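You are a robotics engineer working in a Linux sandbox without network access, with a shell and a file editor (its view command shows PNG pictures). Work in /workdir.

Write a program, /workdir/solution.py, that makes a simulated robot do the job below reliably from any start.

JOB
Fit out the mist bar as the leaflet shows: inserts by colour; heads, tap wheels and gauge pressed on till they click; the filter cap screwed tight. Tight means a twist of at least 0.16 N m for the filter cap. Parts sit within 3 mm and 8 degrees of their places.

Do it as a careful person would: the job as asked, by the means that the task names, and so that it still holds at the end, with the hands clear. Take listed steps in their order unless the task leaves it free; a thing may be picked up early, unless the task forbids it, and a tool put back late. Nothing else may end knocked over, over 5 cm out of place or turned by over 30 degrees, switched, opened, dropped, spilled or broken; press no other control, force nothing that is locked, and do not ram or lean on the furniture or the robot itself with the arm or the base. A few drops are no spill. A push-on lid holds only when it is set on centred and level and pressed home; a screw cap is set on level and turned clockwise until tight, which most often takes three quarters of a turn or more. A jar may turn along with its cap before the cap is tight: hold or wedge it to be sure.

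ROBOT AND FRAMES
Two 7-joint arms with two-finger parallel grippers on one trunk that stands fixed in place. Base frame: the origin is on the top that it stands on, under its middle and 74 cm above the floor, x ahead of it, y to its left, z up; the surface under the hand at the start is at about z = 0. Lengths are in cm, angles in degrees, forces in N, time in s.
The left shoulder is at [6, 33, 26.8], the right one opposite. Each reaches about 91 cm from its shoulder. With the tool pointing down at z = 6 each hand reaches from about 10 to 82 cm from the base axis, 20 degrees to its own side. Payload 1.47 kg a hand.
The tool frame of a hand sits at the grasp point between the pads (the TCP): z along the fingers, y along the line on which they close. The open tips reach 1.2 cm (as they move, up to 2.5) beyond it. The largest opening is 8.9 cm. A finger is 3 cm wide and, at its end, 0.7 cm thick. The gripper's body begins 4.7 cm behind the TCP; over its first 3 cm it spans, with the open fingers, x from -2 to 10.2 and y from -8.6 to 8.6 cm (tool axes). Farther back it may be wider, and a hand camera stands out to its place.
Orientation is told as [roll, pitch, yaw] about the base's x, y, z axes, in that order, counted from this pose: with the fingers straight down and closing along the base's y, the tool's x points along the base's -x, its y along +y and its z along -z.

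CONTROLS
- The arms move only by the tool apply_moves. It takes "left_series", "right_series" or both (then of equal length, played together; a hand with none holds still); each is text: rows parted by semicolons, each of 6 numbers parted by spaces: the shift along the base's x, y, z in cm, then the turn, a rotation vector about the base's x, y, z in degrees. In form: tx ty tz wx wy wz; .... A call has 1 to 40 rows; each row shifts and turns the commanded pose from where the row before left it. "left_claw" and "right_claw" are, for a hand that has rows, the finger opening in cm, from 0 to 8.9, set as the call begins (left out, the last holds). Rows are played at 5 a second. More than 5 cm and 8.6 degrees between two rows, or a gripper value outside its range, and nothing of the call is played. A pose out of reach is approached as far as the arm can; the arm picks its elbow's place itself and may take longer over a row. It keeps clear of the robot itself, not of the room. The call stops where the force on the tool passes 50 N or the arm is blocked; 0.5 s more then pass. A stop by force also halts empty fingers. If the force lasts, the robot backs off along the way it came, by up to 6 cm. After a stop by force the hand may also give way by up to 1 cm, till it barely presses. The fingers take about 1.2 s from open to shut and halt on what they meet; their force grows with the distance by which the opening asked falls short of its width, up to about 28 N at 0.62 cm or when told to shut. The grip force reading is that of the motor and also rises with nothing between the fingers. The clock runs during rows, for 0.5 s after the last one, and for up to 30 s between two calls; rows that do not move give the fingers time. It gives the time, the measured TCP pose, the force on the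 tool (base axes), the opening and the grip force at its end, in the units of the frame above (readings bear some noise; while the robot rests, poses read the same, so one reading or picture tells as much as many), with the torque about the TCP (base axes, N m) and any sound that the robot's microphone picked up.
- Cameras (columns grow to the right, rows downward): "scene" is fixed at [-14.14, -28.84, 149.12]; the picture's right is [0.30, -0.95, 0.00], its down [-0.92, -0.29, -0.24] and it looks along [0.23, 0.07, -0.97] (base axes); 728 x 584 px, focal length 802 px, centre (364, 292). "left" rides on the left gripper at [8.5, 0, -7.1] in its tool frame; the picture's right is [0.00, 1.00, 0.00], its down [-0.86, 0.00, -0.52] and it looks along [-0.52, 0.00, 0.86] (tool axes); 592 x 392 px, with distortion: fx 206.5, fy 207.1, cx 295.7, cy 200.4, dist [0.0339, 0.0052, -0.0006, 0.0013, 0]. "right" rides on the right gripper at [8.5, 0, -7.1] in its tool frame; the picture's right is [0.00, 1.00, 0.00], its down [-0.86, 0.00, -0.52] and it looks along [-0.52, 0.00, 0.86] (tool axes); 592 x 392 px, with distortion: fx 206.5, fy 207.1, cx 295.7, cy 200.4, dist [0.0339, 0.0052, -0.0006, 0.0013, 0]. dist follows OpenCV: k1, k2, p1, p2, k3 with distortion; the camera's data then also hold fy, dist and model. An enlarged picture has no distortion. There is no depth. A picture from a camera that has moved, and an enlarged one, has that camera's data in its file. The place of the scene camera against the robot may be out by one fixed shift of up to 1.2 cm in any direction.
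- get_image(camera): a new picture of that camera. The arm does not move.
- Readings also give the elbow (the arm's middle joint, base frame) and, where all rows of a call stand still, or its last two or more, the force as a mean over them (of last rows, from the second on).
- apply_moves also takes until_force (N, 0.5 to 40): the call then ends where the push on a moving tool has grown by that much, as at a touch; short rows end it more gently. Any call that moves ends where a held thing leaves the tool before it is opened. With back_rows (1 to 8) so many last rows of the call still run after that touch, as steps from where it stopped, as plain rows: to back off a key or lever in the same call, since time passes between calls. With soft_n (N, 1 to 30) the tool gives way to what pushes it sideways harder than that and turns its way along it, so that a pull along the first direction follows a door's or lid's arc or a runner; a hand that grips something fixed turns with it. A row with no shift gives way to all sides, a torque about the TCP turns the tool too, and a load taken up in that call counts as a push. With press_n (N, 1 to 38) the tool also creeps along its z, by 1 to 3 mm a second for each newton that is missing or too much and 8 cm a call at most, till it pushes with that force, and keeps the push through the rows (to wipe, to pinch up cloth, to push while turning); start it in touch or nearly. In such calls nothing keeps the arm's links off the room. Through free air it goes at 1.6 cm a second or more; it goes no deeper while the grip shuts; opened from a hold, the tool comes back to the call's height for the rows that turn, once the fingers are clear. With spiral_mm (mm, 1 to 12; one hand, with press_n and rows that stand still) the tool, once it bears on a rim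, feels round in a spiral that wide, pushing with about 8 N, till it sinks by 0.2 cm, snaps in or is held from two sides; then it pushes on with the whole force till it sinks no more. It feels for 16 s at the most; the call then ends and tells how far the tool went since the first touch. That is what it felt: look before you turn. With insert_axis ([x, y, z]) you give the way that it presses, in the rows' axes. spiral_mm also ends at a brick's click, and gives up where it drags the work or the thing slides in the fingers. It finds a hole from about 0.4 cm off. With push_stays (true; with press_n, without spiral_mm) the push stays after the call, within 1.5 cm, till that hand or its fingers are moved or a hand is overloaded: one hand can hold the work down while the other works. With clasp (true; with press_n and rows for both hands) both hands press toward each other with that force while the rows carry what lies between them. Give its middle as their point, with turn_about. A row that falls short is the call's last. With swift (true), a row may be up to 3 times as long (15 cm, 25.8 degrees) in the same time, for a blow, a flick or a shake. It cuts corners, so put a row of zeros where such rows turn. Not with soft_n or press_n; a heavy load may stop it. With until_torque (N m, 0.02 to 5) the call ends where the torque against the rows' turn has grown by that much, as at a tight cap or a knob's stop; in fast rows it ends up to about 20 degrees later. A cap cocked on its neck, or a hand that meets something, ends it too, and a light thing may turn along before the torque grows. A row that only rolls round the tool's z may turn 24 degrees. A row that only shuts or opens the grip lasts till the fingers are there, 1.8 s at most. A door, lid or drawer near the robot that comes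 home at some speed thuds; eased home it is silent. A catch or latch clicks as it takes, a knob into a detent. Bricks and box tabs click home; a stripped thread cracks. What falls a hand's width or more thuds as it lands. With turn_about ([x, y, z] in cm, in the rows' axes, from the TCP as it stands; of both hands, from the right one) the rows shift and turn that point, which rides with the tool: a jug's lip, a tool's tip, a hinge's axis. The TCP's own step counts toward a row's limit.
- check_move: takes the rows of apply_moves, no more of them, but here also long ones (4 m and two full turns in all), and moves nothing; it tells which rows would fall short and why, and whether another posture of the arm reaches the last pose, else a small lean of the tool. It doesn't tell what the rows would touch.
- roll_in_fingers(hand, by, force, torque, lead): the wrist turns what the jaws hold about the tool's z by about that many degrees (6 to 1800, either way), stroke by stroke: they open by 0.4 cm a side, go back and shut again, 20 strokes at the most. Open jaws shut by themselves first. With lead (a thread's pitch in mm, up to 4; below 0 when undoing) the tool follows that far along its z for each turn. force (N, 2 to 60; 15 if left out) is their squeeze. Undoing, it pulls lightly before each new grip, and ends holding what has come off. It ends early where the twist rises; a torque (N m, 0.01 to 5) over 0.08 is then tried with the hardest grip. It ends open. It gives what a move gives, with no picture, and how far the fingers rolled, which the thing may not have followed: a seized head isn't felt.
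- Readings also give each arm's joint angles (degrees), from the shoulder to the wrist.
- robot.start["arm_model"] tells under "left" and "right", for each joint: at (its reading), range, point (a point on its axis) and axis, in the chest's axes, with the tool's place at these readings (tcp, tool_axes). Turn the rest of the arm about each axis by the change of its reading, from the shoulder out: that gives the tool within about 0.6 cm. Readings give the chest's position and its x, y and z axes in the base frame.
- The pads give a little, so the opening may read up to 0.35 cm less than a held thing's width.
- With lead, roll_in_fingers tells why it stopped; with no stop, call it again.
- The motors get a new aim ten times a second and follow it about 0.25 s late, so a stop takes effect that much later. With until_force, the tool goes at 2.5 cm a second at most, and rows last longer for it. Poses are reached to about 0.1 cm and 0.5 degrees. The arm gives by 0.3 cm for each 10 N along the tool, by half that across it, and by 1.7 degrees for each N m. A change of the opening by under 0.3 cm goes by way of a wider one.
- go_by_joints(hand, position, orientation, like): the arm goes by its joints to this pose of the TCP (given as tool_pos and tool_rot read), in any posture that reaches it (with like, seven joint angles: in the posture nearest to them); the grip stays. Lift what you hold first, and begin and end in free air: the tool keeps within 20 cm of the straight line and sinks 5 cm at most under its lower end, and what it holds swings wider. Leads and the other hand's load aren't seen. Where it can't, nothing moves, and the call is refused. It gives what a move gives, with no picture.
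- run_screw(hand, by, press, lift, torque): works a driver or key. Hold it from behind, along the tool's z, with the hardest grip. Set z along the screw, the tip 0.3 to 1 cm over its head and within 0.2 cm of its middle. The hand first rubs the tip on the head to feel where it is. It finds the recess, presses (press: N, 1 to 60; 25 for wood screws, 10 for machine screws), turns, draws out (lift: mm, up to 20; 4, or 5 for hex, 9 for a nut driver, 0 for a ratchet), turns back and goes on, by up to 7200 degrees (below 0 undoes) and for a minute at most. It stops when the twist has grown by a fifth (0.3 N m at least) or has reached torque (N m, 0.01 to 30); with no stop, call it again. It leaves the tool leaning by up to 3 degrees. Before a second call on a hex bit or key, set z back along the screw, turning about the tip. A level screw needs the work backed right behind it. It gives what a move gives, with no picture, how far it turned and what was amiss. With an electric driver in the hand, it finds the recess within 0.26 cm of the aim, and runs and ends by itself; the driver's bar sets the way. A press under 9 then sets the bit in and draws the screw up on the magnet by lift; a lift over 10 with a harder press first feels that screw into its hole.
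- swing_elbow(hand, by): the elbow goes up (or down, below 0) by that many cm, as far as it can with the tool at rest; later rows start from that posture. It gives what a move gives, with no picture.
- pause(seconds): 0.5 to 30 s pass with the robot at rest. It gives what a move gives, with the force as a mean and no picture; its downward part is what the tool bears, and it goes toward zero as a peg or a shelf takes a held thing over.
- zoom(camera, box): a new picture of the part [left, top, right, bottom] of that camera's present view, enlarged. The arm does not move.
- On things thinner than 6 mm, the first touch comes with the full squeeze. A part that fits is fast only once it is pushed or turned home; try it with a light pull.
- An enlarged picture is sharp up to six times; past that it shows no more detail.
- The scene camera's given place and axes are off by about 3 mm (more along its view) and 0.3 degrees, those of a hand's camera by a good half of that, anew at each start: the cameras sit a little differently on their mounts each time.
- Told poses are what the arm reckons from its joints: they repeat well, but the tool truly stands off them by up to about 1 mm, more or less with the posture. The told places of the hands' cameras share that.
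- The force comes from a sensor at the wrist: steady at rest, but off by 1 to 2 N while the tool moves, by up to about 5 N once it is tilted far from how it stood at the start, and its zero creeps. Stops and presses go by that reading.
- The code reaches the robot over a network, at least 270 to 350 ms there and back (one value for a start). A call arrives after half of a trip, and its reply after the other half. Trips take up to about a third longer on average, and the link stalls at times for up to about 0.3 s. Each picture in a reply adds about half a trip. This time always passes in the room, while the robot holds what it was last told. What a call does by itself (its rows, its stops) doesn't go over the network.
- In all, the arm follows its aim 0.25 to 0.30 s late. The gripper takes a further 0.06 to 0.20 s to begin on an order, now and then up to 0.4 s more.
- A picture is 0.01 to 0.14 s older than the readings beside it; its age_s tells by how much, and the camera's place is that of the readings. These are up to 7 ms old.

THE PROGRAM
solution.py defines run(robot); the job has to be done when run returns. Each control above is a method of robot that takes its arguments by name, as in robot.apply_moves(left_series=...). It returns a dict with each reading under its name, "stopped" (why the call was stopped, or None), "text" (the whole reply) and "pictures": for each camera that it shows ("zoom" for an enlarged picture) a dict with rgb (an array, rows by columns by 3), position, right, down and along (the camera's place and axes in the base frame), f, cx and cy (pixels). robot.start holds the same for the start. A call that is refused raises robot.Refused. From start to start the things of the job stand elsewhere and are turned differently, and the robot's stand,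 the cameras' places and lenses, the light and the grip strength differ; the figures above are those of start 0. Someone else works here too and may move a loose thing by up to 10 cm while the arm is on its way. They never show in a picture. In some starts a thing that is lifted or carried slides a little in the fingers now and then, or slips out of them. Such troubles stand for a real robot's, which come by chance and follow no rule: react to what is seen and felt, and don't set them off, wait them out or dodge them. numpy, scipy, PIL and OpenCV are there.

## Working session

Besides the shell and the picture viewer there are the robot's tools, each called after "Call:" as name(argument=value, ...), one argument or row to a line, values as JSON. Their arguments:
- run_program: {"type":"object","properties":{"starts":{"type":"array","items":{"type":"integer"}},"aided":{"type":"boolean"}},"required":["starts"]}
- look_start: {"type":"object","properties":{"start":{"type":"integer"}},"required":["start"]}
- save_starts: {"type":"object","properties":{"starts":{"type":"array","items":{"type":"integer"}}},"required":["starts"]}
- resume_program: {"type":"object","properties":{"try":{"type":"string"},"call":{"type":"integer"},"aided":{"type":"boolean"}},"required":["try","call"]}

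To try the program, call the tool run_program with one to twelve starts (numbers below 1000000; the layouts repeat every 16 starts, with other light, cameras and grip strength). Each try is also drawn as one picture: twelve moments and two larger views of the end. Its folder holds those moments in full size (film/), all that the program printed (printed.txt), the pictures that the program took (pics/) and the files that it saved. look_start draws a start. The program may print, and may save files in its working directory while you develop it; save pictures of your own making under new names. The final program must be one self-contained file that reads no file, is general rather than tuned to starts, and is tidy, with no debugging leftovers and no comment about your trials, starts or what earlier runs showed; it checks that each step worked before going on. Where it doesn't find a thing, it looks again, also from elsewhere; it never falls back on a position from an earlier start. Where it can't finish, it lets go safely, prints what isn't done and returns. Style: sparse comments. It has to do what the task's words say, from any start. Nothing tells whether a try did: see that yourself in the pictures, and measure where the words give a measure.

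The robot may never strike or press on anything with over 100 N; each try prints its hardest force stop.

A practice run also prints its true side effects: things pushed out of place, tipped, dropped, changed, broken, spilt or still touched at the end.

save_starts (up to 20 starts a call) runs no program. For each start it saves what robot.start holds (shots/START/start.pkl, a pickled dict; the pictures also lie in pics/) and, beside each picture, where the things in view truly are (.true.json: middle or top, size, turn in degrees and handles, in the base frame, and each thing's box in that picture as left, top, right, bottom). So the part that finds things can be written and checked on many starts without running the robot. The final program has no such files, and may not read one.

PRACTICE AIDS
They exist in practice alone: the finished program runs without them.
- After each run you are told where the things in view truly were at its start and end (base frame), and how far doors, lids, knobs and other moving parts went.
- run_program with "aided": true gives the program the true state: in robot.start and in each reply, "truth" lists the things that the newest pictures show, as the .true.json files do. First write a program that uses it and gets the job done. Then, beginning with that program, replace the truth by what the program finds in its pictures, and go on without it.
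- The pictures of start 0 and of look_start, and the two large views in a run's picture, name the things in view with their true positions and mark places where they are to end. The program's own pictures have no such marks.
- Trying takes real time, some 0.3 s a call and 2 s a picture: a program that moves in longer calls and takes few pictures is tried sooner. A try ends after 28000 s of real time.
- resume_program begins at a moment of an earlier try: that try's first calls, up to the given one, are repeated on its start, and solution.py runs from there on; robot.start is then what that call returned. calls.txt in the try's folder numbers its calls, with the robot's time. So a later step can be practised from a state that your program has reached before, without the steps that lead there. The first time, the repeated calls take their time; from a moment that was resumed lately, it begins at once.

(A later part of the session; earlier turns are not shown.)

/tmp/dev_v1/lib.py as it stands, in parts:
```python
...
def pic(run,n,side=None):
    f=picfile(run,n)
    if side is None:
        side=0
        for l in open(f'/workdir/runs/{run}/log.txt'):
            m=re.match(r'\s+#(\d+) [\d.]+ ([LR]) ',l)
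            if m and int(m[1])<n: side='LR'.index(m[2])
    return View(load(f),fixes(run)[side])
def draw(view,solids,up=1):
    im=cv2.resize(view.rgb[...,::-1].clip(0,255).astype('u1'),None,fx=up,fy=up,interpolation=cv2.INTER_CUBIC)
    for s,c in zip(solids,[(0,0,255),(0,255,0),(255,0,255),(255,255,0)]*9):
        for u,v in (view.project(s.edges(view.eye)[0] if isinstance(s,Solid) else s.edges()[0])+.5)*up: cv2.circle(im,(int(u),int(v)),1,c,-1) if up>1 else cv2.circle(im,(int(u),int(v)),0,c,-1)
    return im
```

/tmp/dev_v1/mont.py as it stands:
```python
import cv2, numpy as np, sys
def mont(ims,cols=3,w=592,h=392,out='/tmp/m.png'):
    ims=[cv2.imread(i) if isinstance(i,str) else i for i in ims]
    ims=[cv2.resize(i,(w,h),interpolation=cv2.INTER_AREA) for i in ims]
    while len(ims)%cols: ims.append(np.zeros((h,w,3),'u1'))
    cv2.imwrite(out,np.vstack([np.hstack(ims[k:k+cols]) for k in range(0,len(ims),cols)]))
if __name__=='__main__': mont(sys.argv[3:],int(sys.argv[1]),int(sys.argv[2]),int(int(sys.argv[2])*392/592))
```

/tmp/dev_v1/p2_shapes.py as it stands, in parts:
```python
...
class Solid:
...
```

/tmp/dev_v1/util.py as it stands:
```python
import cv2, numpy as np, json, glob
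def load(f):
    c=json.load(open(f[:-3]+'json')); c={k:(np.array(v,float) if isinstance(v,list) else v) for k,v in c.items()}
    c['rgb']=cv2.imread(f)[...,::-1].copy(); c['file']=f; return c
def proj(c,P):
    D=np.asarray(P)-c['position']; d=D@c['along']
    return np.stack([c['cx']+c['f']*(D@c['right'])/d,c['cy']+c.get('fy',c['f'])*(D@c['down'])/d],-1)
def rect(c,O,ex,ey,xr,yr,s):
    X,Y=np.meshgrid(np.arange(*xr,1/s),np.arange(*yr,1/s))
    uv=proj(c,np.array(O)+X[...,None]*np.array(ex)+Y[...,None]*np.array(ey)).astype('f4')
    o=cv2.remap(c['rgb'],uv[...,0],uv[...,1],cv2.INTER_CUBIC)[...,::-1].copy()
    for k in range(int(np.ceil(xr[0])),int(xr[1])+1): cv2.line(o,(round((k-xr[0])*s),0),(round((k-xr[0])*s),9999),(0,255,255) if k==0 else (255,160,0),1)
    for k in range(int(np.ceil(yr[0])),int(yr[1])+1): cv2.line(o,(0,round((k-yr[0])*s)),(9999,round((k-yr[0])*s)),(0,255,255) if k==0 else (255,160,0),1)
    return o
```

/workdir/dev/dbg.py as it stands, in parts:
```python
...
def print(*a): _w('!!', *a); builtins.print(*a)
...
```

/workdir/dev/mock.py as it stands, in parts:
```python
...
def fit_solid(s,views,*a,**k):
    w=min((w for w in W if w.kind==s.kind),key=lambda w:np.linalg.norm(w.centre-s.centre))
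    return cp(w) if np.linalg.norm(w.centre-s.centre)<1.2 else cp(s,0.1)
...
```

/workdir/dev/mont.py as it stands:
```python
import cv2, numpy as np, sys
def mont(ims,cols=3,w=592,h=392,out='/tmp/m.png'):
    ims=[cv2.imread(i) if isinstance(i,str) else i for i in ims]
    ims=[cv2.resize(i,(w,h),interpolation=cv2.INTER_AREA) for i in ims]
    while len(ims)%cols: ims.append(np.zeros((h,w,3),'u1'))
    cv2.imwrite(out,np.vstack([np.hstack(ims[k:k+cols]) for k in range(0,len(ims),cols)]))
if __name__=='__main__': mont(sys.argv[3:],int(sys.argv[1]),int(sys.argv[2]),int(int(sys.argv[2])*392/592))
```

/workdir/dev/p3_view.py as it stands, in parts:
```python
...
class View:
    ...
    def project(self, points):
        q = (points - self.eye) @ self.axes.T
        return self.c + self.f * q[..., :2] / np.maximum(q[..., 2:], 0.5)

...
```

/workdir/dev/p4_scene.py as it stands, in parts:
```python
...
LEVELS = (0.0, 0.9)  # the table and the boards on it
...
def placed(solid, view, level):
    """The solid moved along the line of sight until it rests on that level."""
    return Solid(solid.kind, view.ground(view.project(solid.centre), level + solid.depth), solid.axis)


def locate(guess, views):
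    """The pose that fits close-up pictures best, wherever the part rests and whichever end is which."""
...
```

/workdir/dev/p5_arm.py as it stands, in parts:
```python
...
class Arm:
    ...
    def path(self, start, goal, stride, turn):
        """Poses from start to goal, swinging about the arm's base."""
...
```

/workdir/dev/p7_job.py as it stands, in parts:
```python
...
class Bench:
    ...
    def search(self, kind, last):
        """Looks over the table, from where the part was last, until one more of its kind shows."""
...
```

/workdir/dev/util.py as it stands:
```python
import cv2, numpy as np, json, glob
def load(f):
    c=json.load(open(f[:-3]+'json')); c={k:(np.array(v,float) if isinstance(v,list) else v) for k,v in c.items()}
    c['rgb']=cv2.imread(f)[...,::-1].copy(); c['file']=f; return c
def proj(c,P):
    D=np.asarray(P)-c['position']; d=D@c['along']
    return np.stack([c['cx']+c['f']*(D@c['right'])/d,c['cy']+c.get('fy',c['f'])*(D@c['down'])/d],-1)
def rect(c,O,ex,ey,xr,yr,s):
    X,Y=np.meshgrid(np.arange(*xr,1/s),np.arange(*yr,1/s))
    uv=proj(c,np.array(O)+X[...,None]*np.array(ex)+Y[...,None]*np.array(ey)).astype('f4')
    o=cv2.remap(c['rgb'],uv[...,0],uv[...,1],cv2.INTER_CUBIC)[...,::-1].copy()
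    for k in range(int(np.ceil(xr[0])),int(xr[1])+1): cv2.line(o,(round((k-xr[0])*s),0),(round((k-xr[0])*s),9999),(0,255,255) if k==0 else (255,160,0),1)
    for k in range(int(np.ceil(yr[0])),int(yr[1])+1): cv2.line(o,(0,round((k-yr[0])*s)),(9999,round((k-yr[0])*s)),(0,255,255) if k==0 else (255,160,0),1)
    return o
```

```bash
cd /workdir/runs && sed -n "262,290p;385,470p" 013_start6/log.txt | sed -E 's/\[.stopped in row ([0-9]+).*/STOP\1/; s/ j\[[^]]*\]//' | cut -c1-220
```

```text
resting <red [34.38 -38.75 1.91] l0.7 h-129 s0.98>  -> <red [34.36 -38.80 1.50] l0.0 h-129 s0.91>
examine  R <red [34.33 -38.72 2.49] l0.4 h-43 s0.86> 240.00 False -> [<red [34.36 -38.80 1.50] l0.0 h-129 s0.91> []]
  #168 335.4 R [34.31 -38.78 7.00 240.30 -0.10] F[-0.3, 0.6, -0.1] g2.79 {'right_claw': 2.8000091899223287} 
  #169 pic
resting <red [34.27 -38.93 1.74] l7.7 h62 s0.83>  -> <red [34.12 -39.20 1.50] l0.0 h148 s0.74>
  #170 339.5 R [34.18 -39.20 4.43 239.80 -0.10] F[-0.3, 0.2, 0.1] g2.79 {'until_force': 4} 
  #171 341.6 R [34.17 -39.19 4.42 239.80 -0.10] F[-0.3, 0.3, -0.2] g1.19 {'right_claw': 0.0} 
pick  <red [34.36 -38.80 1.50] l0.0 h-129 s0.91> <red y-8.8> [] -> <right [34.12 -39.20 4.47 240.00 0.00] gap2.8 fin0 room1.27 held[0.00 0.00 2.97]>
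  #172 344.3 R [41.53 -24.02 10.93 270.30 0.00] F[0.1, 0.3, -0.2] g1.19  
  #173 pic
fit_bar [<bar [41.39 -15.21] -0.07> 0.94] [-0.02 -0.03 0.00 0.10 -0.03 0.14]
in_fingers <red [41.52 -24.05 8.01] l0.2 h0 s0.00>  [[-0.01 1.00 -0.00] [1.00 0.01 -0.00] [0.00 -0.00 -1.00]] -> <red [41.44 -24.05 8.05] l0.2 h0 s0.73>
measure_held <red [-0.03 -0.08 2.88] l180.0 h93 s0.73> tilt -0.0
  #174 346.4 R [41.46 -24.02 9.47 270.30 0.00] F[-0.2, 0.0, 0.0] g1.19  
  #175 348.7 R [41.54 -23.98 8.12 270.30 -0.20] F[0.1, -0.1, 0.7] g1.19 {'until_force': 3.5} STOP6
  #176 349.9 R [41.55 -23.97 8.11 270.30 -0.20] F[-0.2, -0.2, 0.5] g1.19 {'until_force': 3.5} STOP2
  #177 352.1 R [41.55 -23.97 8.11 270.30 -0.20] F[-0.2, -0.3, 0.2] g2.07 {'right_claw': 2.09} 
  #178 353.5 R [41.52 -23.96 10.60 270.30 0.00] F[0.0, -0.3, -0.1] g2.07  
  #179 355.4 R [41.53 -23.97 10.58 270.30 0.00] F[-0.2, -0.3, 0.1] g0.00 {'right_claw': 0.0} 
  #180 359.2 R [41.55 -23.98 7.65 270.40 -0.20] F[-0.5, 0.4, 0.0] g0.00 {'until_force': 3} 
press  R <red y-8.8> 3 -> -0.79
!! a red part is not where it should be
  #181 361.4 R [41.54 -31.46 23.93 270.00 7.30] F[-0.5, -0.1, 0.2] g0.00  
  #182 pic
search  red [41.55 -23.98 7.65] -> None
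  #183 364.6 R [29.99 -53.99 31.97 225.00 0.10] F[0.0, 0.1, 0.2] g0.00  
  #184 366.8 R [20.80 -44.91 17.07 239.80 -0.30] F[-0.3, -0.1, 0.0] g0.00  
  #185 pic
resting <red [23.66 -39.84 2.27] l0.2 h-175 s0.89>  -> <red [23.66 -39.82 2.40] l0.0 h150 s0.91>
  #247 492.2 R [41.52 -10.83 10.63 270.10 0.00] F[-0.1, 0.0, 0.1] g0.00 {'right_claw': 0.0} 
  #248 495.4 R [41.54 -10.70 8.45 270.10 0.00] F[-0.3, 0.2, 0.6] g0.00 {'until_force': 3} STOP11
press  R <blue y4.4> 3 -> 0.01
fit  R <blue y4.4> -> True
  #249 498.9 R [29.92 -54.00 31.94 224.90 0.20] F[0.4, 0.1, -0.1] g0.00  
  #250 501.6 R [39.12 -31.34 15.43 191.30 -0.30] F[0.0, 0.2, 0.2] g0.00  
  #251 pic
  #252 505.7 R [41.76 -31.82 17.84 25.85 -29.90] F[-1.3, 1.8, -0.3] g0.00  
  #253 pic
  #254 509.4 R [46.95 -29.82 18.07 191.07 -24.90] F[0.0, -1.8, 0.1] g0.00  
  #255 pic
resting <red [44.86 -30.22 0.55] l89.9 h11 s0.96>  -> <red [44.88 -30.22 0.60] l90.0 h11 s0.96>
examine  R <red [44.86 -30.20 0.73] l89.9 h11 s0.85> 191.19 False -> [<red [44.88 -30.22 0.60] l90.0 h11 s0.96> [  ]]
  #256 check True
  #257 513.0 R [45.49 -30.04 5.16 190.80 -0.20] F[-0.4, 0.1, 0.4] g1.67 {'right_claw': 1.7000000408291815} 
  #258 pic
resting <red [44.86 -30.22 0.57] l90.3 h11 s0.96>  -> <red [44.87 -30.20 0.60] l90.0 h11 s0.96>
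  #259 516.5 R [45.64 -30.13 3.41 190.80 -0.20] F[-0.6, -0.2, 1.4] g1.67 {'until_force': 4} STOP7
  #260 517.7 R [45.62 -30.14 3.52 190.80 -0.10] F[-0.3, 0.1, 0.1] g1.67  
  #261 520.0 R [45.67 -30.12 3.62 190.80 -0.10] F[0.1, 0.2, 2.3] g0.00 {'right_claw': 0.0} 
  #262 521.7 R [45.59 -30.08 3.49 190.80 -0.10] F[-0.4, 0.1, -0.1] g1.67 {'right_claw': 1.7000000912968256} 
!! a red part is not where it should be
  #263 524.5 R [44.93 -37.76 23.87 269.89 7.10] F[-0.7, 0.5, -0.4] g1.67  
  #264 pic
search  red [44.87 -30.20 0.60] -> None
  #265 527.2 R [30.00 -53.97 32.00 225.10 0.00] F[-0.4, 0.4, -0.1] g1.67  
  #266 533.1 L [43.65 -30.52 16.61 -2.60 -24.80] F[0.7, 0.8, 0.2] g3.26  
  #267 pic
  #268 535.1 L [41.32 -30.27 17.79 -3.60 -29.80] F[0.5, 0.5, -0.1] g3.26  
  #269 pic
  #270 542.4 L [46.47 -27.01 17.79 251.45 -30.30] F[0.7, -0.6, 0.0] g3.26  
  #271 pic
resting <red [45.10 -30.63 0.56] l89.5 h11 s0.93>  -> <red [45.09 -30.62 0.60] l90.0 h11 s0.89>
examine  L <red [44.92 -30.61 0.86] l90.1 h12 s0.83> -2.38 True -> [<red [45.09 -30.62 0.60] l90.0 h11 s0.89> [  ]]
  #272 check False
  #273 check False
  #274 check True
  #275 549.6 L [29.93 54.02 31.96 135.10 0.00] F[0.3, 0.1, 0.1] g3.26  
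  #276 553.4 R [45.07 -30.62 5.21 191.17 19.70] F[-1.2, 1.2, -0.2] g2.79 {'right_claw': 2.8} 
  #277 pic
resting <red [45.05 -30.61 0.63] l90.2 h11 s0.95>  -> <red [44.97 -30.58 0.60] l90.0 h10 s0.98>
  #278 556.5 R [45.06 -30.61 5.21 191.17 19.70] F[-1.3, 1.1, 0.1] g2.24 {'right_claw': 2.200000091296826} 
  #279 558.6 R [44.89 -30.58 3.78 190.53 20.30] F[-0.9, 2.0, 2.1] g2.24 {'until_force': 4} STOP6
!! the fingers met something on the way down
  #280 562.9 R [50.55 -28.82 15.32 17.30 -0.10] F[-0.5, -0.2, 0.0] g2.24  
  #281 pic
  #282 565.1 R [41.65 -32.14 17.79 25.35 -30.10] F[-1.4, 1.6, -0.2] g2.24  
  #283 pic
  #284 568.9 R [46.93 -30.29 17.93 190.50 -24.80] F[0.1, -1.6, 0.5] g2.24  
  #285 pic
resting <red [44.91 -30.63 0.55] l90.1 h11 s0.90>  -> <red [44.91 -30.65 0.60] l90.0 h11 s0.92>
examine  R <red [44.97 -30.58 0.60] l90.0 h10 s0.98> 17.43 True -> [<red [44.91 -30.65 0.60] l90.0 h11 s0.92> [  ]]
  #286 check True
  #287 573.9 R [44.21 -30.93 5.25 17.60 0.10] F[-0.7, 0.1, -0.1] g2.52 {'right_claw': 2.533922000930103} 
  #288 pic
resting <red [44.91 -30.63 0.55] l89.9 h11 s0.89>  -> <red [44.88 -30.63 0.60] l90.0 h11 s0.91>
  #289 577.3 R [44.30 -30.89 3.44 18.10 -0.20] F[-0.4, 0.9, 1.0] g2.52 {'until_force': 4} STOP7
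  #290 578.4 R [44.27 -30.87 3.51 18.10 -0.30] F[-0.5, -0.1, -0.1] g2.52  
  #291 580.7 R [44.30 -30.85 3.61 18.10 -0.40] F[-0.1, 0.4, 3.0] g0.00 {'right_claw': 0.0} 
  #292 582.6 R [44.33 -30.86 3.52 18.10 -0.40] F[-0.6, 0.0, 0.2] g2.48 {'right_claw': 2.5339220009300956} 
!! a red part is not where it should be
  #293 587.5 R [44.94 -38.10 23.86 269.99 7.00] F[-0.9, 0.4, 0.0] g2.48  
  #294 pic
search  red [44.88 -30.63 0.60] -> None
  #295 591.1 R [39.14 -31.88 15.48 196.00 0.10] F[-0.5, -0.5, 0.0] g2.48  
  #296 pic
  #297 595.3 R [41.43 -31.29 17.94 15.95 -30.10] F[-1.2, 1.9, 0.0] g2.48  
  #298 pic
  #299 599.3 R [46.87 -29.71 18.14 196.10 -25.00] F[-0.1, -1.4, 0.3] g2.48  
  #300 pic
resting <red [44.80 -30.26 0.54] l89.9 h16 s0.96>  -> <red [44.81 -30.25 0.60] l90.0 h16 s0.95>
examine  R <red [44.80 -30.25 0.74] l90.0 h16 s0.93> -163.71 True -> [<red [44.81 -30.25 0.60] l90.0 h16 s0.95> [  ]]
  #301 check True
  #302 604.6 R [44.07 -30.39 5.13 16.00 0.10] F[-0.7, -0.2, 0.0] g1.67 {'right_claw': 1.7000000577411825} 
  #303 pic
resting <red [44.80 -30.25 0.54] l89.5 h16 s0.96>  -> <red [44.74 -30.24 0.60] l90.0 h16 s0.99>
  #304 608.3 R [44.14 -30.54 3.42 16.00 0.10] F[-1.3, 0.3, 1.6] g1.67 {'until_force': 4} STOP7
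  #305 609.4 R [44.13 -30.53 3.52 16.00 0.10] F[-0.6, -0.1, 0.2] g1.67  
  #306 611.6 R [44.17 -30.54 3.60 16.00 0.00] F[0.1, 0.2, 2.5] g0.00 {'right_claw': 0.0} 
  #307 613.5 R [44.11 -30.53 3.50 16.00 0.00] F[-0.5, -0.1, 0.0] g1.67 {'right_claw': 1.7} 
!! a red part is not where it should be
  #308 618.2 R [44.80 -37.70 23.92 269.91 7.20] F[-0.4, 0.0, -0.1] g1.67  
  #309 pic
search  red [44.74 -30.24 0.60] -> None
  #310 621.6 R [39.10 -31.58 15.45 196.40 0.00] F[-0.4, -0.2, 0.1] g1.67  
  #311 pic
```

```bash
cd /workdir/dev && cat show.py lib.py
```

```text
from lib import *
import sys
mont([picfile(sys.argv[1],int(n)) for n in sys.argv[2:]],3 if len(sys.argv)>4 else 2,520,344)
import glob,json,os
exec(''.join(open(f).read() for f in sorted(glob.glob('/workdir/dev/p[1-8]_*.py'))))
from util import load
from mont import mont
from truth import truth
def views(run,fix=None): return [View(load(f),fix) for f in sorted(glob.glob(f'/workdir/runs/{run}/pics/*zoom.png'))]
import re
def picfile(run,n):
    ns=[int(m[1]) for l in open(f'/workdir/runs/{run}/log.txt') for m in [re.match(r'\s+#(\d+) pic',l)] if m]
    return sorted(glob.glob(f'/workdir/runs/{run}/pics/*zoom.png'),key=lambda f:int(os.path.basename(f).split('_')[0]))[ns.index(n)]
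def fixes(run):
    l=[l for l in open(f'/workdir/runs/{run}/log.txt') if l.startswith('survey')][0]
    return [np.array(x.split(),float)/[1,1,1,57,57,57] for x in re.search(r'\[\[(.*?)\] \[(.*?)\]\]\s*$',l).groups()]
def pic(run,n,side=None):
    f=picfile(run,n)
    if side is None:
        side=0
        for l in open(f'/workdir/runs/{run}/log.txt'):
            m=re.match(r'\s+#(\d+) [\d.]+ ([LR]) ',l)
            if m and int(m[1])<n: side='LR'.index(m[2])
    return View(load(f),fixes(run)[side])
def draw(view,solids,up=1):
    im=cv2.resize(view.rgb[...,::-1].clip(0,255).astype('u1'),None,fx=up,fy=up,interpolation=cv2.INTER_CUBIC)
    for s,c in zip(solids,[(0,0,255),(0,255,0),(255,0,255),(255,255,0)]*9):
        for u,v in (view.project(s.edges(view.eye)[0] if isinstance(s,Solid) else s.edges()[0])+.5)*up: cv2.circle(im,(int(u),int(v)),1,c,-1) if up>1 else cv2.circle(im,(int(u),int(v)),0,c,-1)
    return im
```

```bash
cd /workdir/dev && python3 show.py 013_start6 167 169 173 182 251 258
```

```text
(no output)
```

View /tmp/m.png

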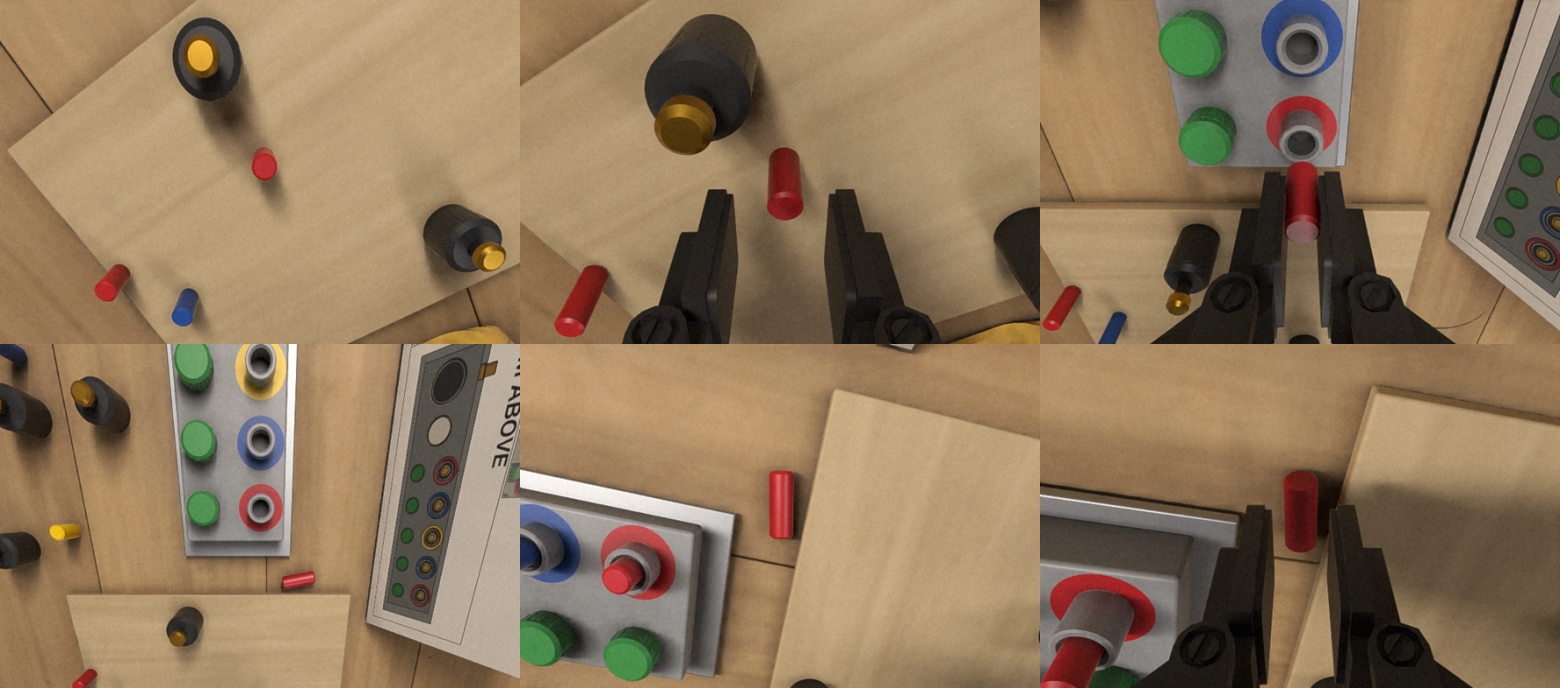

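```bash
cd /workdir/dev && cat > /tmp/t1.py <<'E'
import sys; sys.path.insert(0,'/workdir/dev')
from lib import *
run='013_start6'
a,b=pic(run,167),pic(run,169)
g=Solid('red',np.array([34.36,-38.80,1.5]))
def f(s): return f"{s.centre.round(2)} l{s.lean:.1f} s{s.score:.2f}"
for st in [g]+[placed(g,a,l) for l in LEVELS]:
    r=fit_solid(st,[a,b],[0.4,0.4,0.4,15,15,15],0.4); r2=fit_solid(st,[a,b],[0.3,0.3,0.001,.01,.01,2],0.4)
    print(f(st),'->',f(r),'|',f(r2))
t=fit_solid(placed(g,a,.9),[a,b],[0.3,0.3,0.001,.01,.01,2],0.4)
r=locate(g,[a,b]); print(f(r))
ims=[]
for v in (a,b):
    im=draw(v,[r,t],3); u=(v.project(t.centre)*3).astype(int); ims.append(im[max(u[1]-200,0):u[1]+200,u[0]-200:u[0]+200])
cv2.imwrite('/tmp/m.png',np.hstack(ims))
E
python3 /tmp/t1.py
```

```text
[ 34.36 -38.8    1.5 ] l0.0 s0.00 -> [ 34.25 -38.98   1.62] l9.2 s0.84 | [ 34.34 -38.81   1.5 ] l0.0 s0.65
[ 34.36 -38.8    1.5 ] l0.0 s0.00 -> [ 34.25 -38.98   1.62] l9.2 s0.84 | [ 34.34 -38.81   1.5 ] l0.0 s0.65
[ 34.41 -38.7    2.4 ] l0.0 s0.00 -> [ 34.35 -38.79   2.39] l4.3 s0.77 | [ 34.39 -38.71   2.4 ] l0.0 s0.99
[ 34.27 -38.94   1.73] l7.7 s0.84
```

View /tmp/m.png

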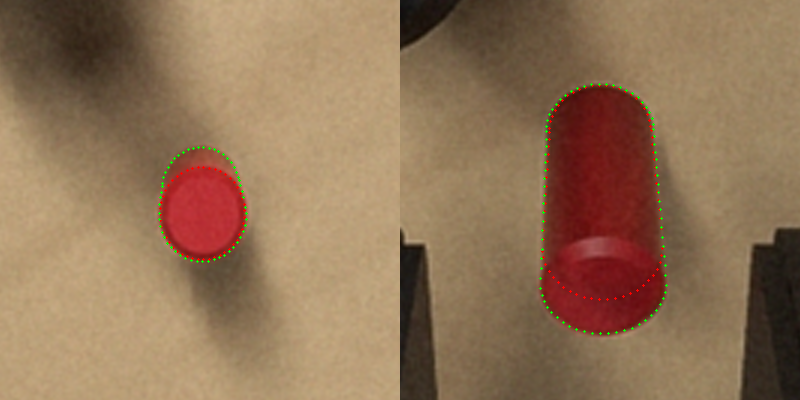

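```bash
cd /workdir/dev && cat > ent.py <<'E'
import re,sys,numpy as np
for run in sys.argv[1:]:
    L=open(f'/workdir/runs/{run}/log.txt').read().split('\n'); cur=[]; out=[]
    def rd(l):
        m=re.search(r'([LR]) \[(.*?)\] F\[(.*?)\]',l); p=np.array(m[2].split(),float); F=np.array(m[3].split(','),float); a=np.radians(p[3])
        return m[1],p,np.array([-np.cos(a)*F[0]-np.sin(a)*F[1],-np.sin(a)*F[0]+np.cos(a)*F[1],F[2]])
    for i,l in enumerate(L):
        if l.startswith('fit_bar') and i+5<len(L) and L[i+2].startswith('measure_held') and 'until_force' in L[i+4]:
            h=re.search(r'<(\w+) \[(.*?)\].* s([\d.]+)> tilt (.*)',L[i+2]); held=np.array(h[2].split(),float)
            s,p,F=rd(L[i+4]); H={'wheel':.86,'head':2.7,'gauge':1.35,'screen':2.1,'cap':1.6}.get(h[1],1.5)
            t=f"{L[i-1].split()[0]}:{p[2]-held[2]-H:.2f}"
            if 'until_force' in L[i+5] or 'torque' in L[i+5]:
                s,p,F=rd(L[i+5]); out.append(f"{s} {h[1]} x{held[0]:.2f} y{held[1]:.2f} s{h[3]} t{h[4]} "+' '.join(cur+[t])+f" seat {p[2]-held[2]-H:.2f} F{F.round(0)[:2]}"); cur=[]
            else: cur.append(t)
    print(run); print('\n'.join(out))
E
python3 ent.py 013_start2 013_start3 013_start6 013_start0
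```

```text
013_start2
R wheel x0.02 y0.05 s0.87 t0.0 #59:3.74 #63:3.74 #67:3.80 #71:3.84 #75:3.97 #90:3.34 seat 2.99 F[ 1. -1.]
L wheel x0.01 y0.06 s0.87 t0.0 #103:3.33 seat 3.00 F[ 0. -1.]
L wheel x0.03 y0.04 s0.80 t0.0 #115:3.33 seat 2.99 F[-1.  2.]
L wheel x0.10 y0.07 s0.87 t0.0 #139:3.26 seat 2.99 F[0. 0.]
L wheel x0.07 y0.07 s0.88 t0.0 #151:3.76 #155:3.33 seat 2.92 F[ 1. -0.]
R red x-0.05 y0.07 s0.65 t0.0 #207:3.64 seat 2.96 F[ 1. -1.]
R blue x0.05 y0.08 s0.73 t-0.0 #222:3.68 seat 3.04 F[ 0. -0.]
R yellow x0.02 y0.09 s0.85 t-0.0 #237:3.56 seat 3.00 F[ 0. -1.]
R blue x-0.03 y0.11 s0.72 t-0.0 #253:3.67 seat 3.04 F[ 0. -0.]
R red x-0.01 y0.04 s0.82 t-0.0 #269:3.62 seat 2.98 F[ 0. -0.]
R head x-0.08 y0.08 s0.87 t0.0 #284:3.84 seat 2.81 F[-5. -7.]
R head x-0.15 y0.10 s0.98 t0.0 #296:3.76 seat 2.84 F[-5. -7.]
L head x-0.19 y0.05 s0.96 t0.0 #309:4.35 #313:3.82 seat 2.88 F[-4.  7.]
R head x0.02 y0.08 s0.79 t0.0 #326:3.80 seat 3.06 F[-1. -1.]
R head x-0.09 y0.13 s0.82 t0.0 #350:3.89 seat 2.96 F[-6. -5.]
L gauge x-0.00 y0.05 s0.96 t1.4 #363:3.28 seat 3.03 F[-0.  1.]
L screen x0.36 y0.06 s0.55 t5.2 #398:5.74 #402:6.10 #406:4.64 seat 3.55 F[ 1. -1.]
L cap x-0.11 y0.05 s0.97 t0.0 #422:5.16 seat 4.69 F[-1. -0.]
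013_start3
L wheel x-0.10 y-0.06 s0.90 t0.0 #42:3.29 seat 2.87 F[-6.  4.]
R wheel x-0.05 y-0.10 s0.54 t0.0 #54:3.79 #58:3.71 #62:3.79 #66:3.81 #70:3.90 #85:3.32 seat 2.91 F[-0. -0.]
L wheel x-0.14 y-0.03 s0.90 t0.0 #121:3.31 seat 2.99 F[-5.  0.]
L wheel x-0.18 y-0.07 s0.95 t0.0 #134:3.22 seat 2.98 F[-5.  2.]
L wheel x-0.13 y-0.06 s0.95 t0.0 #147:3.31 seat 2.90 F[-4.  3.]
R red x-0.02 y-0.05 s0.83 t0.0 #160:3.61 seat 3.00 F[ 1. -0.]
R blue x0.07 y-0.04 s0.72 t0.0 #176:3.70 seat 3.00 F[-0. -0.]
R yellow x0.02 y-0.03 s0.87 t-0.0 #219:4.34 #223:3.75 seat 2.97 F[1. 1.]
R blue x-0.00 y-0.08 s0.68 t-0.0 #257:3.64 seat 3.00 F[-0. -0.]
R red x-0.00 y-0.07 s0.84 t-0.0 #274:3.61 seat 3.01 F[0. 1.]
R head x-0.05 y-0.05 s0.94 t0.0 #289:3.70 seat 2.83 F[-5. -7.]
L head x-0.06 y-0.10 s0.94 t2.7 #302:4.35 #306:3.86 seat 2.89 F[-4.  3.]
L head x-0.06 y-0.04 s0.95 t0.0 #319:3.82 seat 2.83 F[-6.  2.]
R head x0.02 y-0.06 s0.83 t5.4 #332:4.36 #336:3.92 seat 2.95 F[1. 0.]
R head x-0.07 y-0.04 s0.75 t0.0 #380:3.87 seat 2.86 F[-5. -4.]
L gauge x-0.19 y-0.04 s0.93 t1.5 #393:3.79 #397:3.32 seat 2.99 F[-1.  4.]
L screen x0.09 y-0.09 s0.56 t-0.0 #410:5.67 #414:4.74 seat 3.08 F[ 1. -0.]
L cap x-0.13 y-0.05 s0.99 t-0.0 #430:5.22 seat 4.64 F[-1. -1.]
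013_start6
R wheel x-0.10 y-0.16 s0.89 t0.0 #48:3.24 seat 3.05 F[ 0. -1.]
L wheel x-0.11 y-0.05 s0.87 t0.0 #61:3.28 seat 3.08 F[-0. -0.]
R wheel x-0.10 y-0.15 s0.59 t0.0 #79:4.59 #83:4.59 #87:4.67 #91:4.55 #95:4.70 #130:3.30 seat 3.04 F[ 0. -0.]
L wheel x-0.03 y-0.08 s0.86 t0.0 #148:3.23 seat 2.95 F[-6.  4.]
L wheel x0.03 y-0.06 s0.93 t0.0 #160:3.30 seat 3.02 F[-0. -0.]
R red x-0.03 y-0.08 s0.73 t-0.0 #173:3.74 seat 3.73 F[-0. -0.]
R red x0.10 y-0.11 s0.60 t-0.0 #192:3.66 seat 2.95 F[-0. -0.]
R blue x-0.01 y-0.12 s0.77 t0.0 #208:3.60 seat 3.03 F[ 0. -0.]
R yellow x-0.03 y-0.14 s0.82 t-0.0 #225:3.56 seat 3.00 F[0. 0.]
R blue x0.06 y-0.12 s0.77 t-0.0 #241:3.67 seat 2.97 F[-0. -0.]
R head x-0.10 y-0.13 s0.91 t0.0 #427:3.74 seat 2.91 F[-1. -1.]
R head x-0.22 y-0.14 s0.90 t0.0 #439:3.71 seat 2.93 F[-1. -1.]
R head x-0.14 y-0.14 s0.82 t0.0 #451:3.59 seat 2.89 F[-0. -1.]
R head x-0.15 y-0.16 s0.74 t0.0 #477:3.70 seat 2.93 F[-7. -5.]
R head x0.04 y-0.16 s0.69 t0.0 #490:3.75 seat 3.00 F[-1. -1.]
L gauge x0.01 y-0.04 s0.78 t0.0 #517:3.31 seat 3.03 F[-1.  0.]
R screen x-0.11 y-0.18 s0.74 t-0.0 #530:4.75 seat 3.00 F[-0. -1.]
L cap x-0.02 y-0.05 s0.94 t-0.0 #546:5.13 seat 4.70 F[0. 0.]
013_start0
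R wheel x0.05 y0.13 s0.77 t0.0 #42:3.29 seat 2.94 F[1. 0.]
L wheel x-0.05 y0.15 s0.87 t0.0 #55:3.30 seat 3.05 F[ 0. -0.]
L wheel x0.03 y0.16 s0.88 t0.0 #67:3.40 seat 3.01 F[-7.  4.]
L wheel x-0.01 y0.13 s0.92 t0.0 #79:3.25 seat 3.02 F[-0. -0.]
L wheel x-0.11 y0.13 s0.84 t0.0 #92:3.33 seat 3.02 F[-0. -0.]
R red x-0.57 y0.17 s0.75 t-6.4 #105:4.09 #109:3.97 #113:4.20 #117:3.56 seat 3.15 F[-2.  1.]
R blue x-0.05 y0.20 s0.76 t0.0 #132:3.63 seat 3.10 F[1. 0.]
R yellow x0.08 y0.13 s0.77 t-0.0 #162:3.65 seat 2.97 F[0. 0.]
R blue x-0.03 y0.13 s0.64 t0.0 #179:3.64 seat 3.10 F[ 0. -0.]
R red x-0.03 y0.17 s0.67 t-0.0 #208:3.65 seat 3.04 F[1. 0.]
R head x-0.15 y0.17 s0.95 t0.0 #224:3.72 seat 2.76 F[-4. -5.]
R head x-0.05 y0.15 s0.93 t0.0 #237:3.80 seat 2.75 F[-3. -5.]
R head x-0.19 y0.13 s0.90 t0.1 #250:4.32 #254:3.81 seat 2.84 F[-6. -3.]
R head x-0.17 y0.13 s0.83 t0.0 #302:3.79 seat 2.77 F[-4. -5.]
R head x-0.25 y0.15 s0.79 t0.0 #331:3.76 seat 2.67 F[-4. -4.]
L gauge x-0.03 y0.09 s0.74 t0.0 #344:3.30 seat 3.00 F[ 0. -1.]
L screen x0.01 y0.11 s0.62 t-0.0 #373:5.71 #377:4.76 seat 2.99 F[ 0. -0.]
L cap x0.07 y0.14 s0.87 t0.0 #401:5.15 seat 5.01 F[-0.  1.]
```

```bash
cd /workdir/runs && cat > /workdir/dev/lg.sh <<'E'
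# lg.sh RUN from to  (call numbers)
awk -v a=$2 -v b=$3 '{if ($1 ~ /^#[0-9]+$/) n=substr($1,2)+0; if (n>=a && n<=b) print}' /workdir/runs/$1/log.txt | sed -E 's/\[.stopped in row ([0-9]+).*force on the tool changed.*/STOP\1/; s/ j\[[^]]*\]//; s/  \[\[.*\]\] ->/ ->/; s/\{.until_force.: ([0-9.]+)\}/uf\1/; s/\{.(left|right)_claw.: ([0-9]+\.?[0-9]?)[0-9]*\}/claw\2/' | cut -c1-${W:-200}
E
sh ../dev/lg.sh 013_start2 33 92
```

```text
  #33 pic
fit_bar [<bar [44.20 2.87] -0.55> 0.86] [-0.10 0.14 0.14 0.16 0.12 -0.13]
survey <bar [44.20 2.87] -0.55> [<gauge [30.74 6.55 1.89] l0.0 h64 s1.00> <yellow [17.71 -8.00 1.79] l0.4 h16 s0.96> <red [7.51 -11.19 1.85] l0.1 h-83 s0.95> <red [33.15 -21.35 2.47] l0.8 h-79 s0.93> 
  #34 62.1 L [21.40 27.94 16.52 119.85 -14.80] F[0.3, 0.1, 0.0] g8.89  
  #35 pic
hollowness None
hollowness 0.03
resting <wheel [22.38 26.48 0.80] l0.5 h-104 s0.97>  -> <wheel [22.39 26.46 0.86] l0.0 h-126 s0.94>
examine  L <wheel [22.38 26.49 0.81] l0.1 h81 s0.87> 120.00 False -> [<wheel [22.39 26.46 0.86] l0.0 h-126 s0.94> []]
  #36 check True
  #37 65.2 L [22.08 26.98 5.83 120.18 -15.10] F[0.4, -0.2, 0.0] g3.96 claw4.0 
  #38 pic
resting <wheel [22.38 26.49 0.74] l0.6 h-115 s0.95>  -> <wheel [22.45 26.39 0.86] l0.0 h-175 s0.93>
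  #39 68.7 L [22.23 26.87 2.91 119.77 -15.10] F[0.1, 0.0, 0.1] g3.96 uf4 
  #40 70.8 L [22.23 26.87 2.91 119.77 -15.10] F[0.0, -0.3, 0.1] g2.41 claw0.0 
pick  <wheel [22.39 26.46 0.86] l0.0 h-126 s0.94> <wheel y-8.8> [] -> <left [22.16 26.89 2.98 120.00 -15.00] gap4.0 fin-15 room2.62 held[1.10 0.00 1.90]>
  #41 check True
resting_place  L -15 <wheel y-8.8> -> [29.13 26.87 2.91 134.49 -15.00]
  #42 78.8 L [29.15 26.92 4.98 134.77 -15.10] F[0.1, -0.1, -0.3] g2.41  
  #43 pic
in_fingers <wheel [29.52 26.55 2.93] l0.1 h-89 s0.00> -> <wheel [29.40 26.55 2.90] l0.1 h-88 s0.95>
measure_held <wheel [0.96 0.08 1.89] l165.0 h-180 s0.95> tilt -15.0
  #44 83.3 L [29.20 26.89 2.90 134.27 -15.10] F[0.3, -0.2, 0.2] g2.41 uf2.5 STOP15
  #45 85.6 L [29.20 26.89 2.90 134.27 -15.10] F[0.1, -0.1, -0.1] g3.82 claw3.8 
  #46 88.3 L [26.57 31.43 15.65 120.10 0.10] F[0.0, -0.1, 0.3] g3.82  
  #47 pic
hollowness None
hollowness 0.02
resting <wheel [29.43 26.58 0.78] l4.8 h-93 s0.98>  -> <wheel [29.43 26.53 0.86] l0.0 h-90 s0.88>
examine  L <wheel [29.45 26.52 0.82] l0.1 h-89 s1.00> 120.00 False -> [<wheel [29.43 26.53 0.86] l0.0 h-90 s0.88> []]
  #48 91.6 L [29.39 26.58 5.71 120.10 0.10] F[-0.1, -0.3, -0.3] g3.96 claw4.0 
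  #49 pic
resting <wheel [29.43 26.58 0.77] l4.8 h-92 s0.46>  -> <wheel [29.46 26.52 0.86] l0.0 h0 s0.00>
!! a wheel part is not where it should be
  #50 94.4 L [29.38 33.93 23.95 90.15 7.20] F[0.3, 0.3, -0.3] g3.96  
  #51 pic
search  wheel [29.46 26.52 0.86] -> None
  #52 97.5 L [29.73 25.66 15.86 119.70 -0.10] F[0.2, -0.4, 0.2] g3.96  
  #53 pic
hollowness None
hollowness 0.03
resting <wheel [32.67 20.69 0.76] l4.2 h-29 s1.00>  -> <wheel [32.70 20.68 0.86] l0.0 h-60 s0.97>
examine  L <wheel [32.70 20.74 1.07] l0.1 h134 s0.87> 120.00 False -> [<wheel [32.70 20.68 0.86] l0.0 h-60 s0.97> []]
  #54 101.1 L [32.71 20.67 5.82 120.10 -0.20] F[0.2, 0.0, -0.1] g3.96 claw4.0 
  #55 pic
resting <wheel [32.71 20.69 0.71] l3.2 h-47 s0.97>  -> <wheel [32.78 20.61 0.86] l0.0 h19 s0.95>
  #56 104.8 L [32.86 20.55 2.96 120.10 -0.20] F[-0.2, 0.1, 0.1] g3.96 uf4 
  #57 106.9 L [32.86 20.56 2.97 120.10 0.30] F[0.1, 0.2, 0.1] g2.38 claw0.0 
pick  <wheel [32.70 20.68 0.86] l0.0 h-60 s0.97> <wheel y-8.8> [] -> <left [32.78 20.61 3.01 120.00 0.00] gap4.0 fin0 room0.82 held[0.00 0.00 2.15]>
  #58 110.0 L [39.65 -5.92 9.13 89.30 -0.40] F[-0.1, -0.1, 0.2] g2.38  
  #59 pic
fit_bar [<bar [44.21 2.89] -0.46> 0.86] [-0.10 0.18 0.07 0.24 0.15 -0.11]
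in_fingers <wheel [39.67 -5.81 7.02] l0.6 h-136 s0.00> -> <wheel [39.59 -5.81 7.02] l0.6 h-136 s0.86>
measure_held <wheel [-0.09 0.08 2.11] l180.0 h-51 s0.86> tilt 0.0
  #60 112.0 L [39.83 -6.04 7.71 89.30 0.20] F[0.0, 0.2, -0.3] g2.38  
  #61 114.1 L [39.85 -5.99 6.71 89.30 0.10] F[-0.4, -0.5, -0.2] g2.38 uf7 STOP6
  #62 116.2 L [39.80 -6.03 9.12 89.30 0.10] F[-0.1, -0.1, 0.0] g2.38  
  #63 pic
fit_bar [<bar [44.23 2.88] -0.47> 0.86] [-0.10 0.19 0.06 0.23 0.15 -0.11]
in_fingers <wheel [39.72 -5.94 7.01] l0.1 h44 s0.86> -> <wheel [39.76 -5.92 7.01] l0.1 h43 s0.83>
measure_held <wheel [-0.11 0.04 2.11] l180.0 h-47 s0.83> tilt 0.0
  #64 118.2 L [39.81 -5.85 7.72 89.30 0.20] F[0.1, 0.0, -0.5] g2.38  
  #65 120.4 L [39.77 -5.94 6.71 89.70 0.20] F[-0.5, -0.4, -0.1] g2.38 uf7 STOP6
  #66 122.5 L [39.82 -5.97 9.09 89.40 -0.20] F[0.0, 0.1, -0.2] g2.38  
  #67 pic
fit_bar [<bar [44.24 2.87] -0.48> 0.87] [-0.10 0.18 0.07 0.21 0.15 -0.11]
in_fingers <wheel [39.78 -5.85 6.98] l0.2 h-90 s0.83> -> <wheel [39.80 -5.86 6.99] l0.2 h-89 s0.82>
measure_held <wheel [-0.10 0.02 2.10] l180.0 h-44 s0.82> tilt 0.0
  #68 124.5 L [39.73 -6.23 7.81 89.30 0.30] F[0.0, -0.1, -0.1] g2.38  
  #69 126.7 L [39.85 -6.09 6.76 89.90 -0.20] F[-0.3, 0.1, 0.5] g2.38 uf7 STOP7
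  #70 128.8 L [39.72 -6.00 9.09 89.30 -0.20] F[0.5, 0.0, -0.3] g2.38  
  #71 pic
fit_bar [<bar [44.22 2.87] -0.49> 0.87] [-0.10 0.19 0.06 0.23 0.14 -0.12]
in_fingers <wheel [39.70 -5.89 6.99] l0.2 h-89 s0.82> -> <wheel [39.68 -5.89 7.01] l0.2 h-89 s0.80>
measure_held <wheel [-0.11 0.04 2.08] l180.0 h-43 s0.80> tilt 0.0
  #72 130.9 L [39.75 -5.73 7.73 89.30 -0.20] F[0.1, 0.0, -0.2] g2.38  
  #73 132.9 L [39.80 -5.91 6.78 89.80 0.70] F[-0.4, -0.6, 0.9] g2.38 uf7 STOP6
  #74 135.0 L [39.77 -5.96 9.15 89.30 0.00] F[-0.1, 0.2, -0.1] g2.38  
  #75 pic
fit_bar [<bar [44.24 2.88] -0.51> 0.87] [-0.10 0.19 0.07 0.23 0.16 -0.11]
in_fingers <wheel [39.73 -5.85 7.07] l0.0 h-48 s0.80> -> <wheel [39.75 -5.83 7.06] l0.0 h-50 s0.82>
measure_held <wheel [-0.13 0.02 2.09] l180.0 h-41 s0.82> tilt 0.0
  #76 137.2 L [39.78 -6.32 7.66 89.70 0.00] F[0.0, 0.1, -0.2] g2.38  
  #77 139.1 L [39.82 -6.34 6.92 89.20 0.00] F[-0.3, 0.0, -0.3] g2.38 uf7 STOP6
!! the wheel part does not go on
resting_place  L 0.01 <wheel y-8.8> -> [29.53 -3.62 2.95 92.75 0.01]
  #78 141.7 L [29.49 -3.60 5.07 92.50 0.00] F[0.0, -0.1, -0.2] g2.38  
  #79 pic
in_fingers <wheel [29.47 -3.47 2.98] l0.2 h-175 s0.82> -> <wheel [29.48 -3.48 3.01] l0.2 h-174 s0.74>
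measure_held <wheel [-0.12 0.01 2.06] l180.0 h-30 s0.74> tilt 0.0
  #80 145.7 L [29.55 -3.66 3.05 93.00 0.10] F[0.2, -0.2, 0.4] g2.38 uf2.5 STOP14
  #81 148.0 L [29.56 -3.66 3.05 93.00 0.10] F[0.1, 0.2, -0.1] g3.82 claw3.7 
  #82 153.4 L [29.92 54.08 32.04 135.00 -0.20] F[0.0, -0.3, 0.5] g3.82  
  #83 156.1 R [30.84 -8.94 15.73 285.10 0.00] F[0.1, 0.7, 0.9] g8.89  
  #84 pic
hollowness None
hollowness 0.01
resting <wheel [29.56 -3.33 1.04] l1.4 h100 s0.98>  -> <wheel [29.57 -3.35 0.86] l0.0 h100 s0.98>
examine  R <wheel [29.52 -3.54 0.99] l0.3 h19 s1.00> 285.00 False -> [<wheel [29.57 -3.35 0.86] l0.0 h100 s0.98> []]
  #85 160.1 R [29.69 -3.33 5.78 284.90 -0.10] F[-0.3, 0.7, 0.4] g4.00 claw4.0 
  #86 pic
resting <wheel [29.58 -3.37 0.82] l0.6 h13 s0.87>  -> <wheel [29.58 -3.34 0.86] l0.0 h5 s0.74>
  #87 163.9 R [29.58 -3.34 2.96 284.90 -0.10] F[-0.1, 0.7, 0.6] g4.00 uf4 
  #88 165.9 R [29.57 -3.34 2.96 284.90 -0.00] F[-0.2, 0.7, 0.5] g2.38 claw0.0 
pick  <wheel [29.57 -3.35 0.86] l0.0 h100 s0.98> <wheel y-8.8> [] -> <right [29.58 -3.34 3.01 285.00 0.00] gap4.0 fin0 room2.00 held[0.00 0.00 2.15]>
  #89 168.4 R [39.70 -5.87 9.10 269.50 0.00] F[-0.1, 0.4, 0.4] g2.38  
  #90 pic
fit_bar [<bar [44.33 3.08] -0.76> 0.85] [-0.13 -0.23 0.16 0.06 -0.36 0.07]
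in_fingers <wheel [39.70 -5.87 7.00] l0.1 h180 s0.00> -> <wheel [39.75 -5.85 7.01] l0.1 h179 s0.87>
measure_held <wheel [0.02 0.05 2.09] l180.0 h61 s0.87> tilt 0.0
  #91 170.5 R [39.73 -5.72 7.71 269.50 0.00] F[-0.3, 0.6, 0.5] g2.38  
  #92 172.6 R [39.78 -5.70 6.29 269.50 0.00] F[-0.4, 0.5, 0.4] g2.38 uf7 
```

```bash
cd /workdir/dev && python3 show.py 013_start2 $(sh lg.sh 013_start2 33 92 | grep ' pic' | sed 's/ *#//; s/ pic//' | head -15 | tr '\n' ' ')
```

```text
(no output)
```

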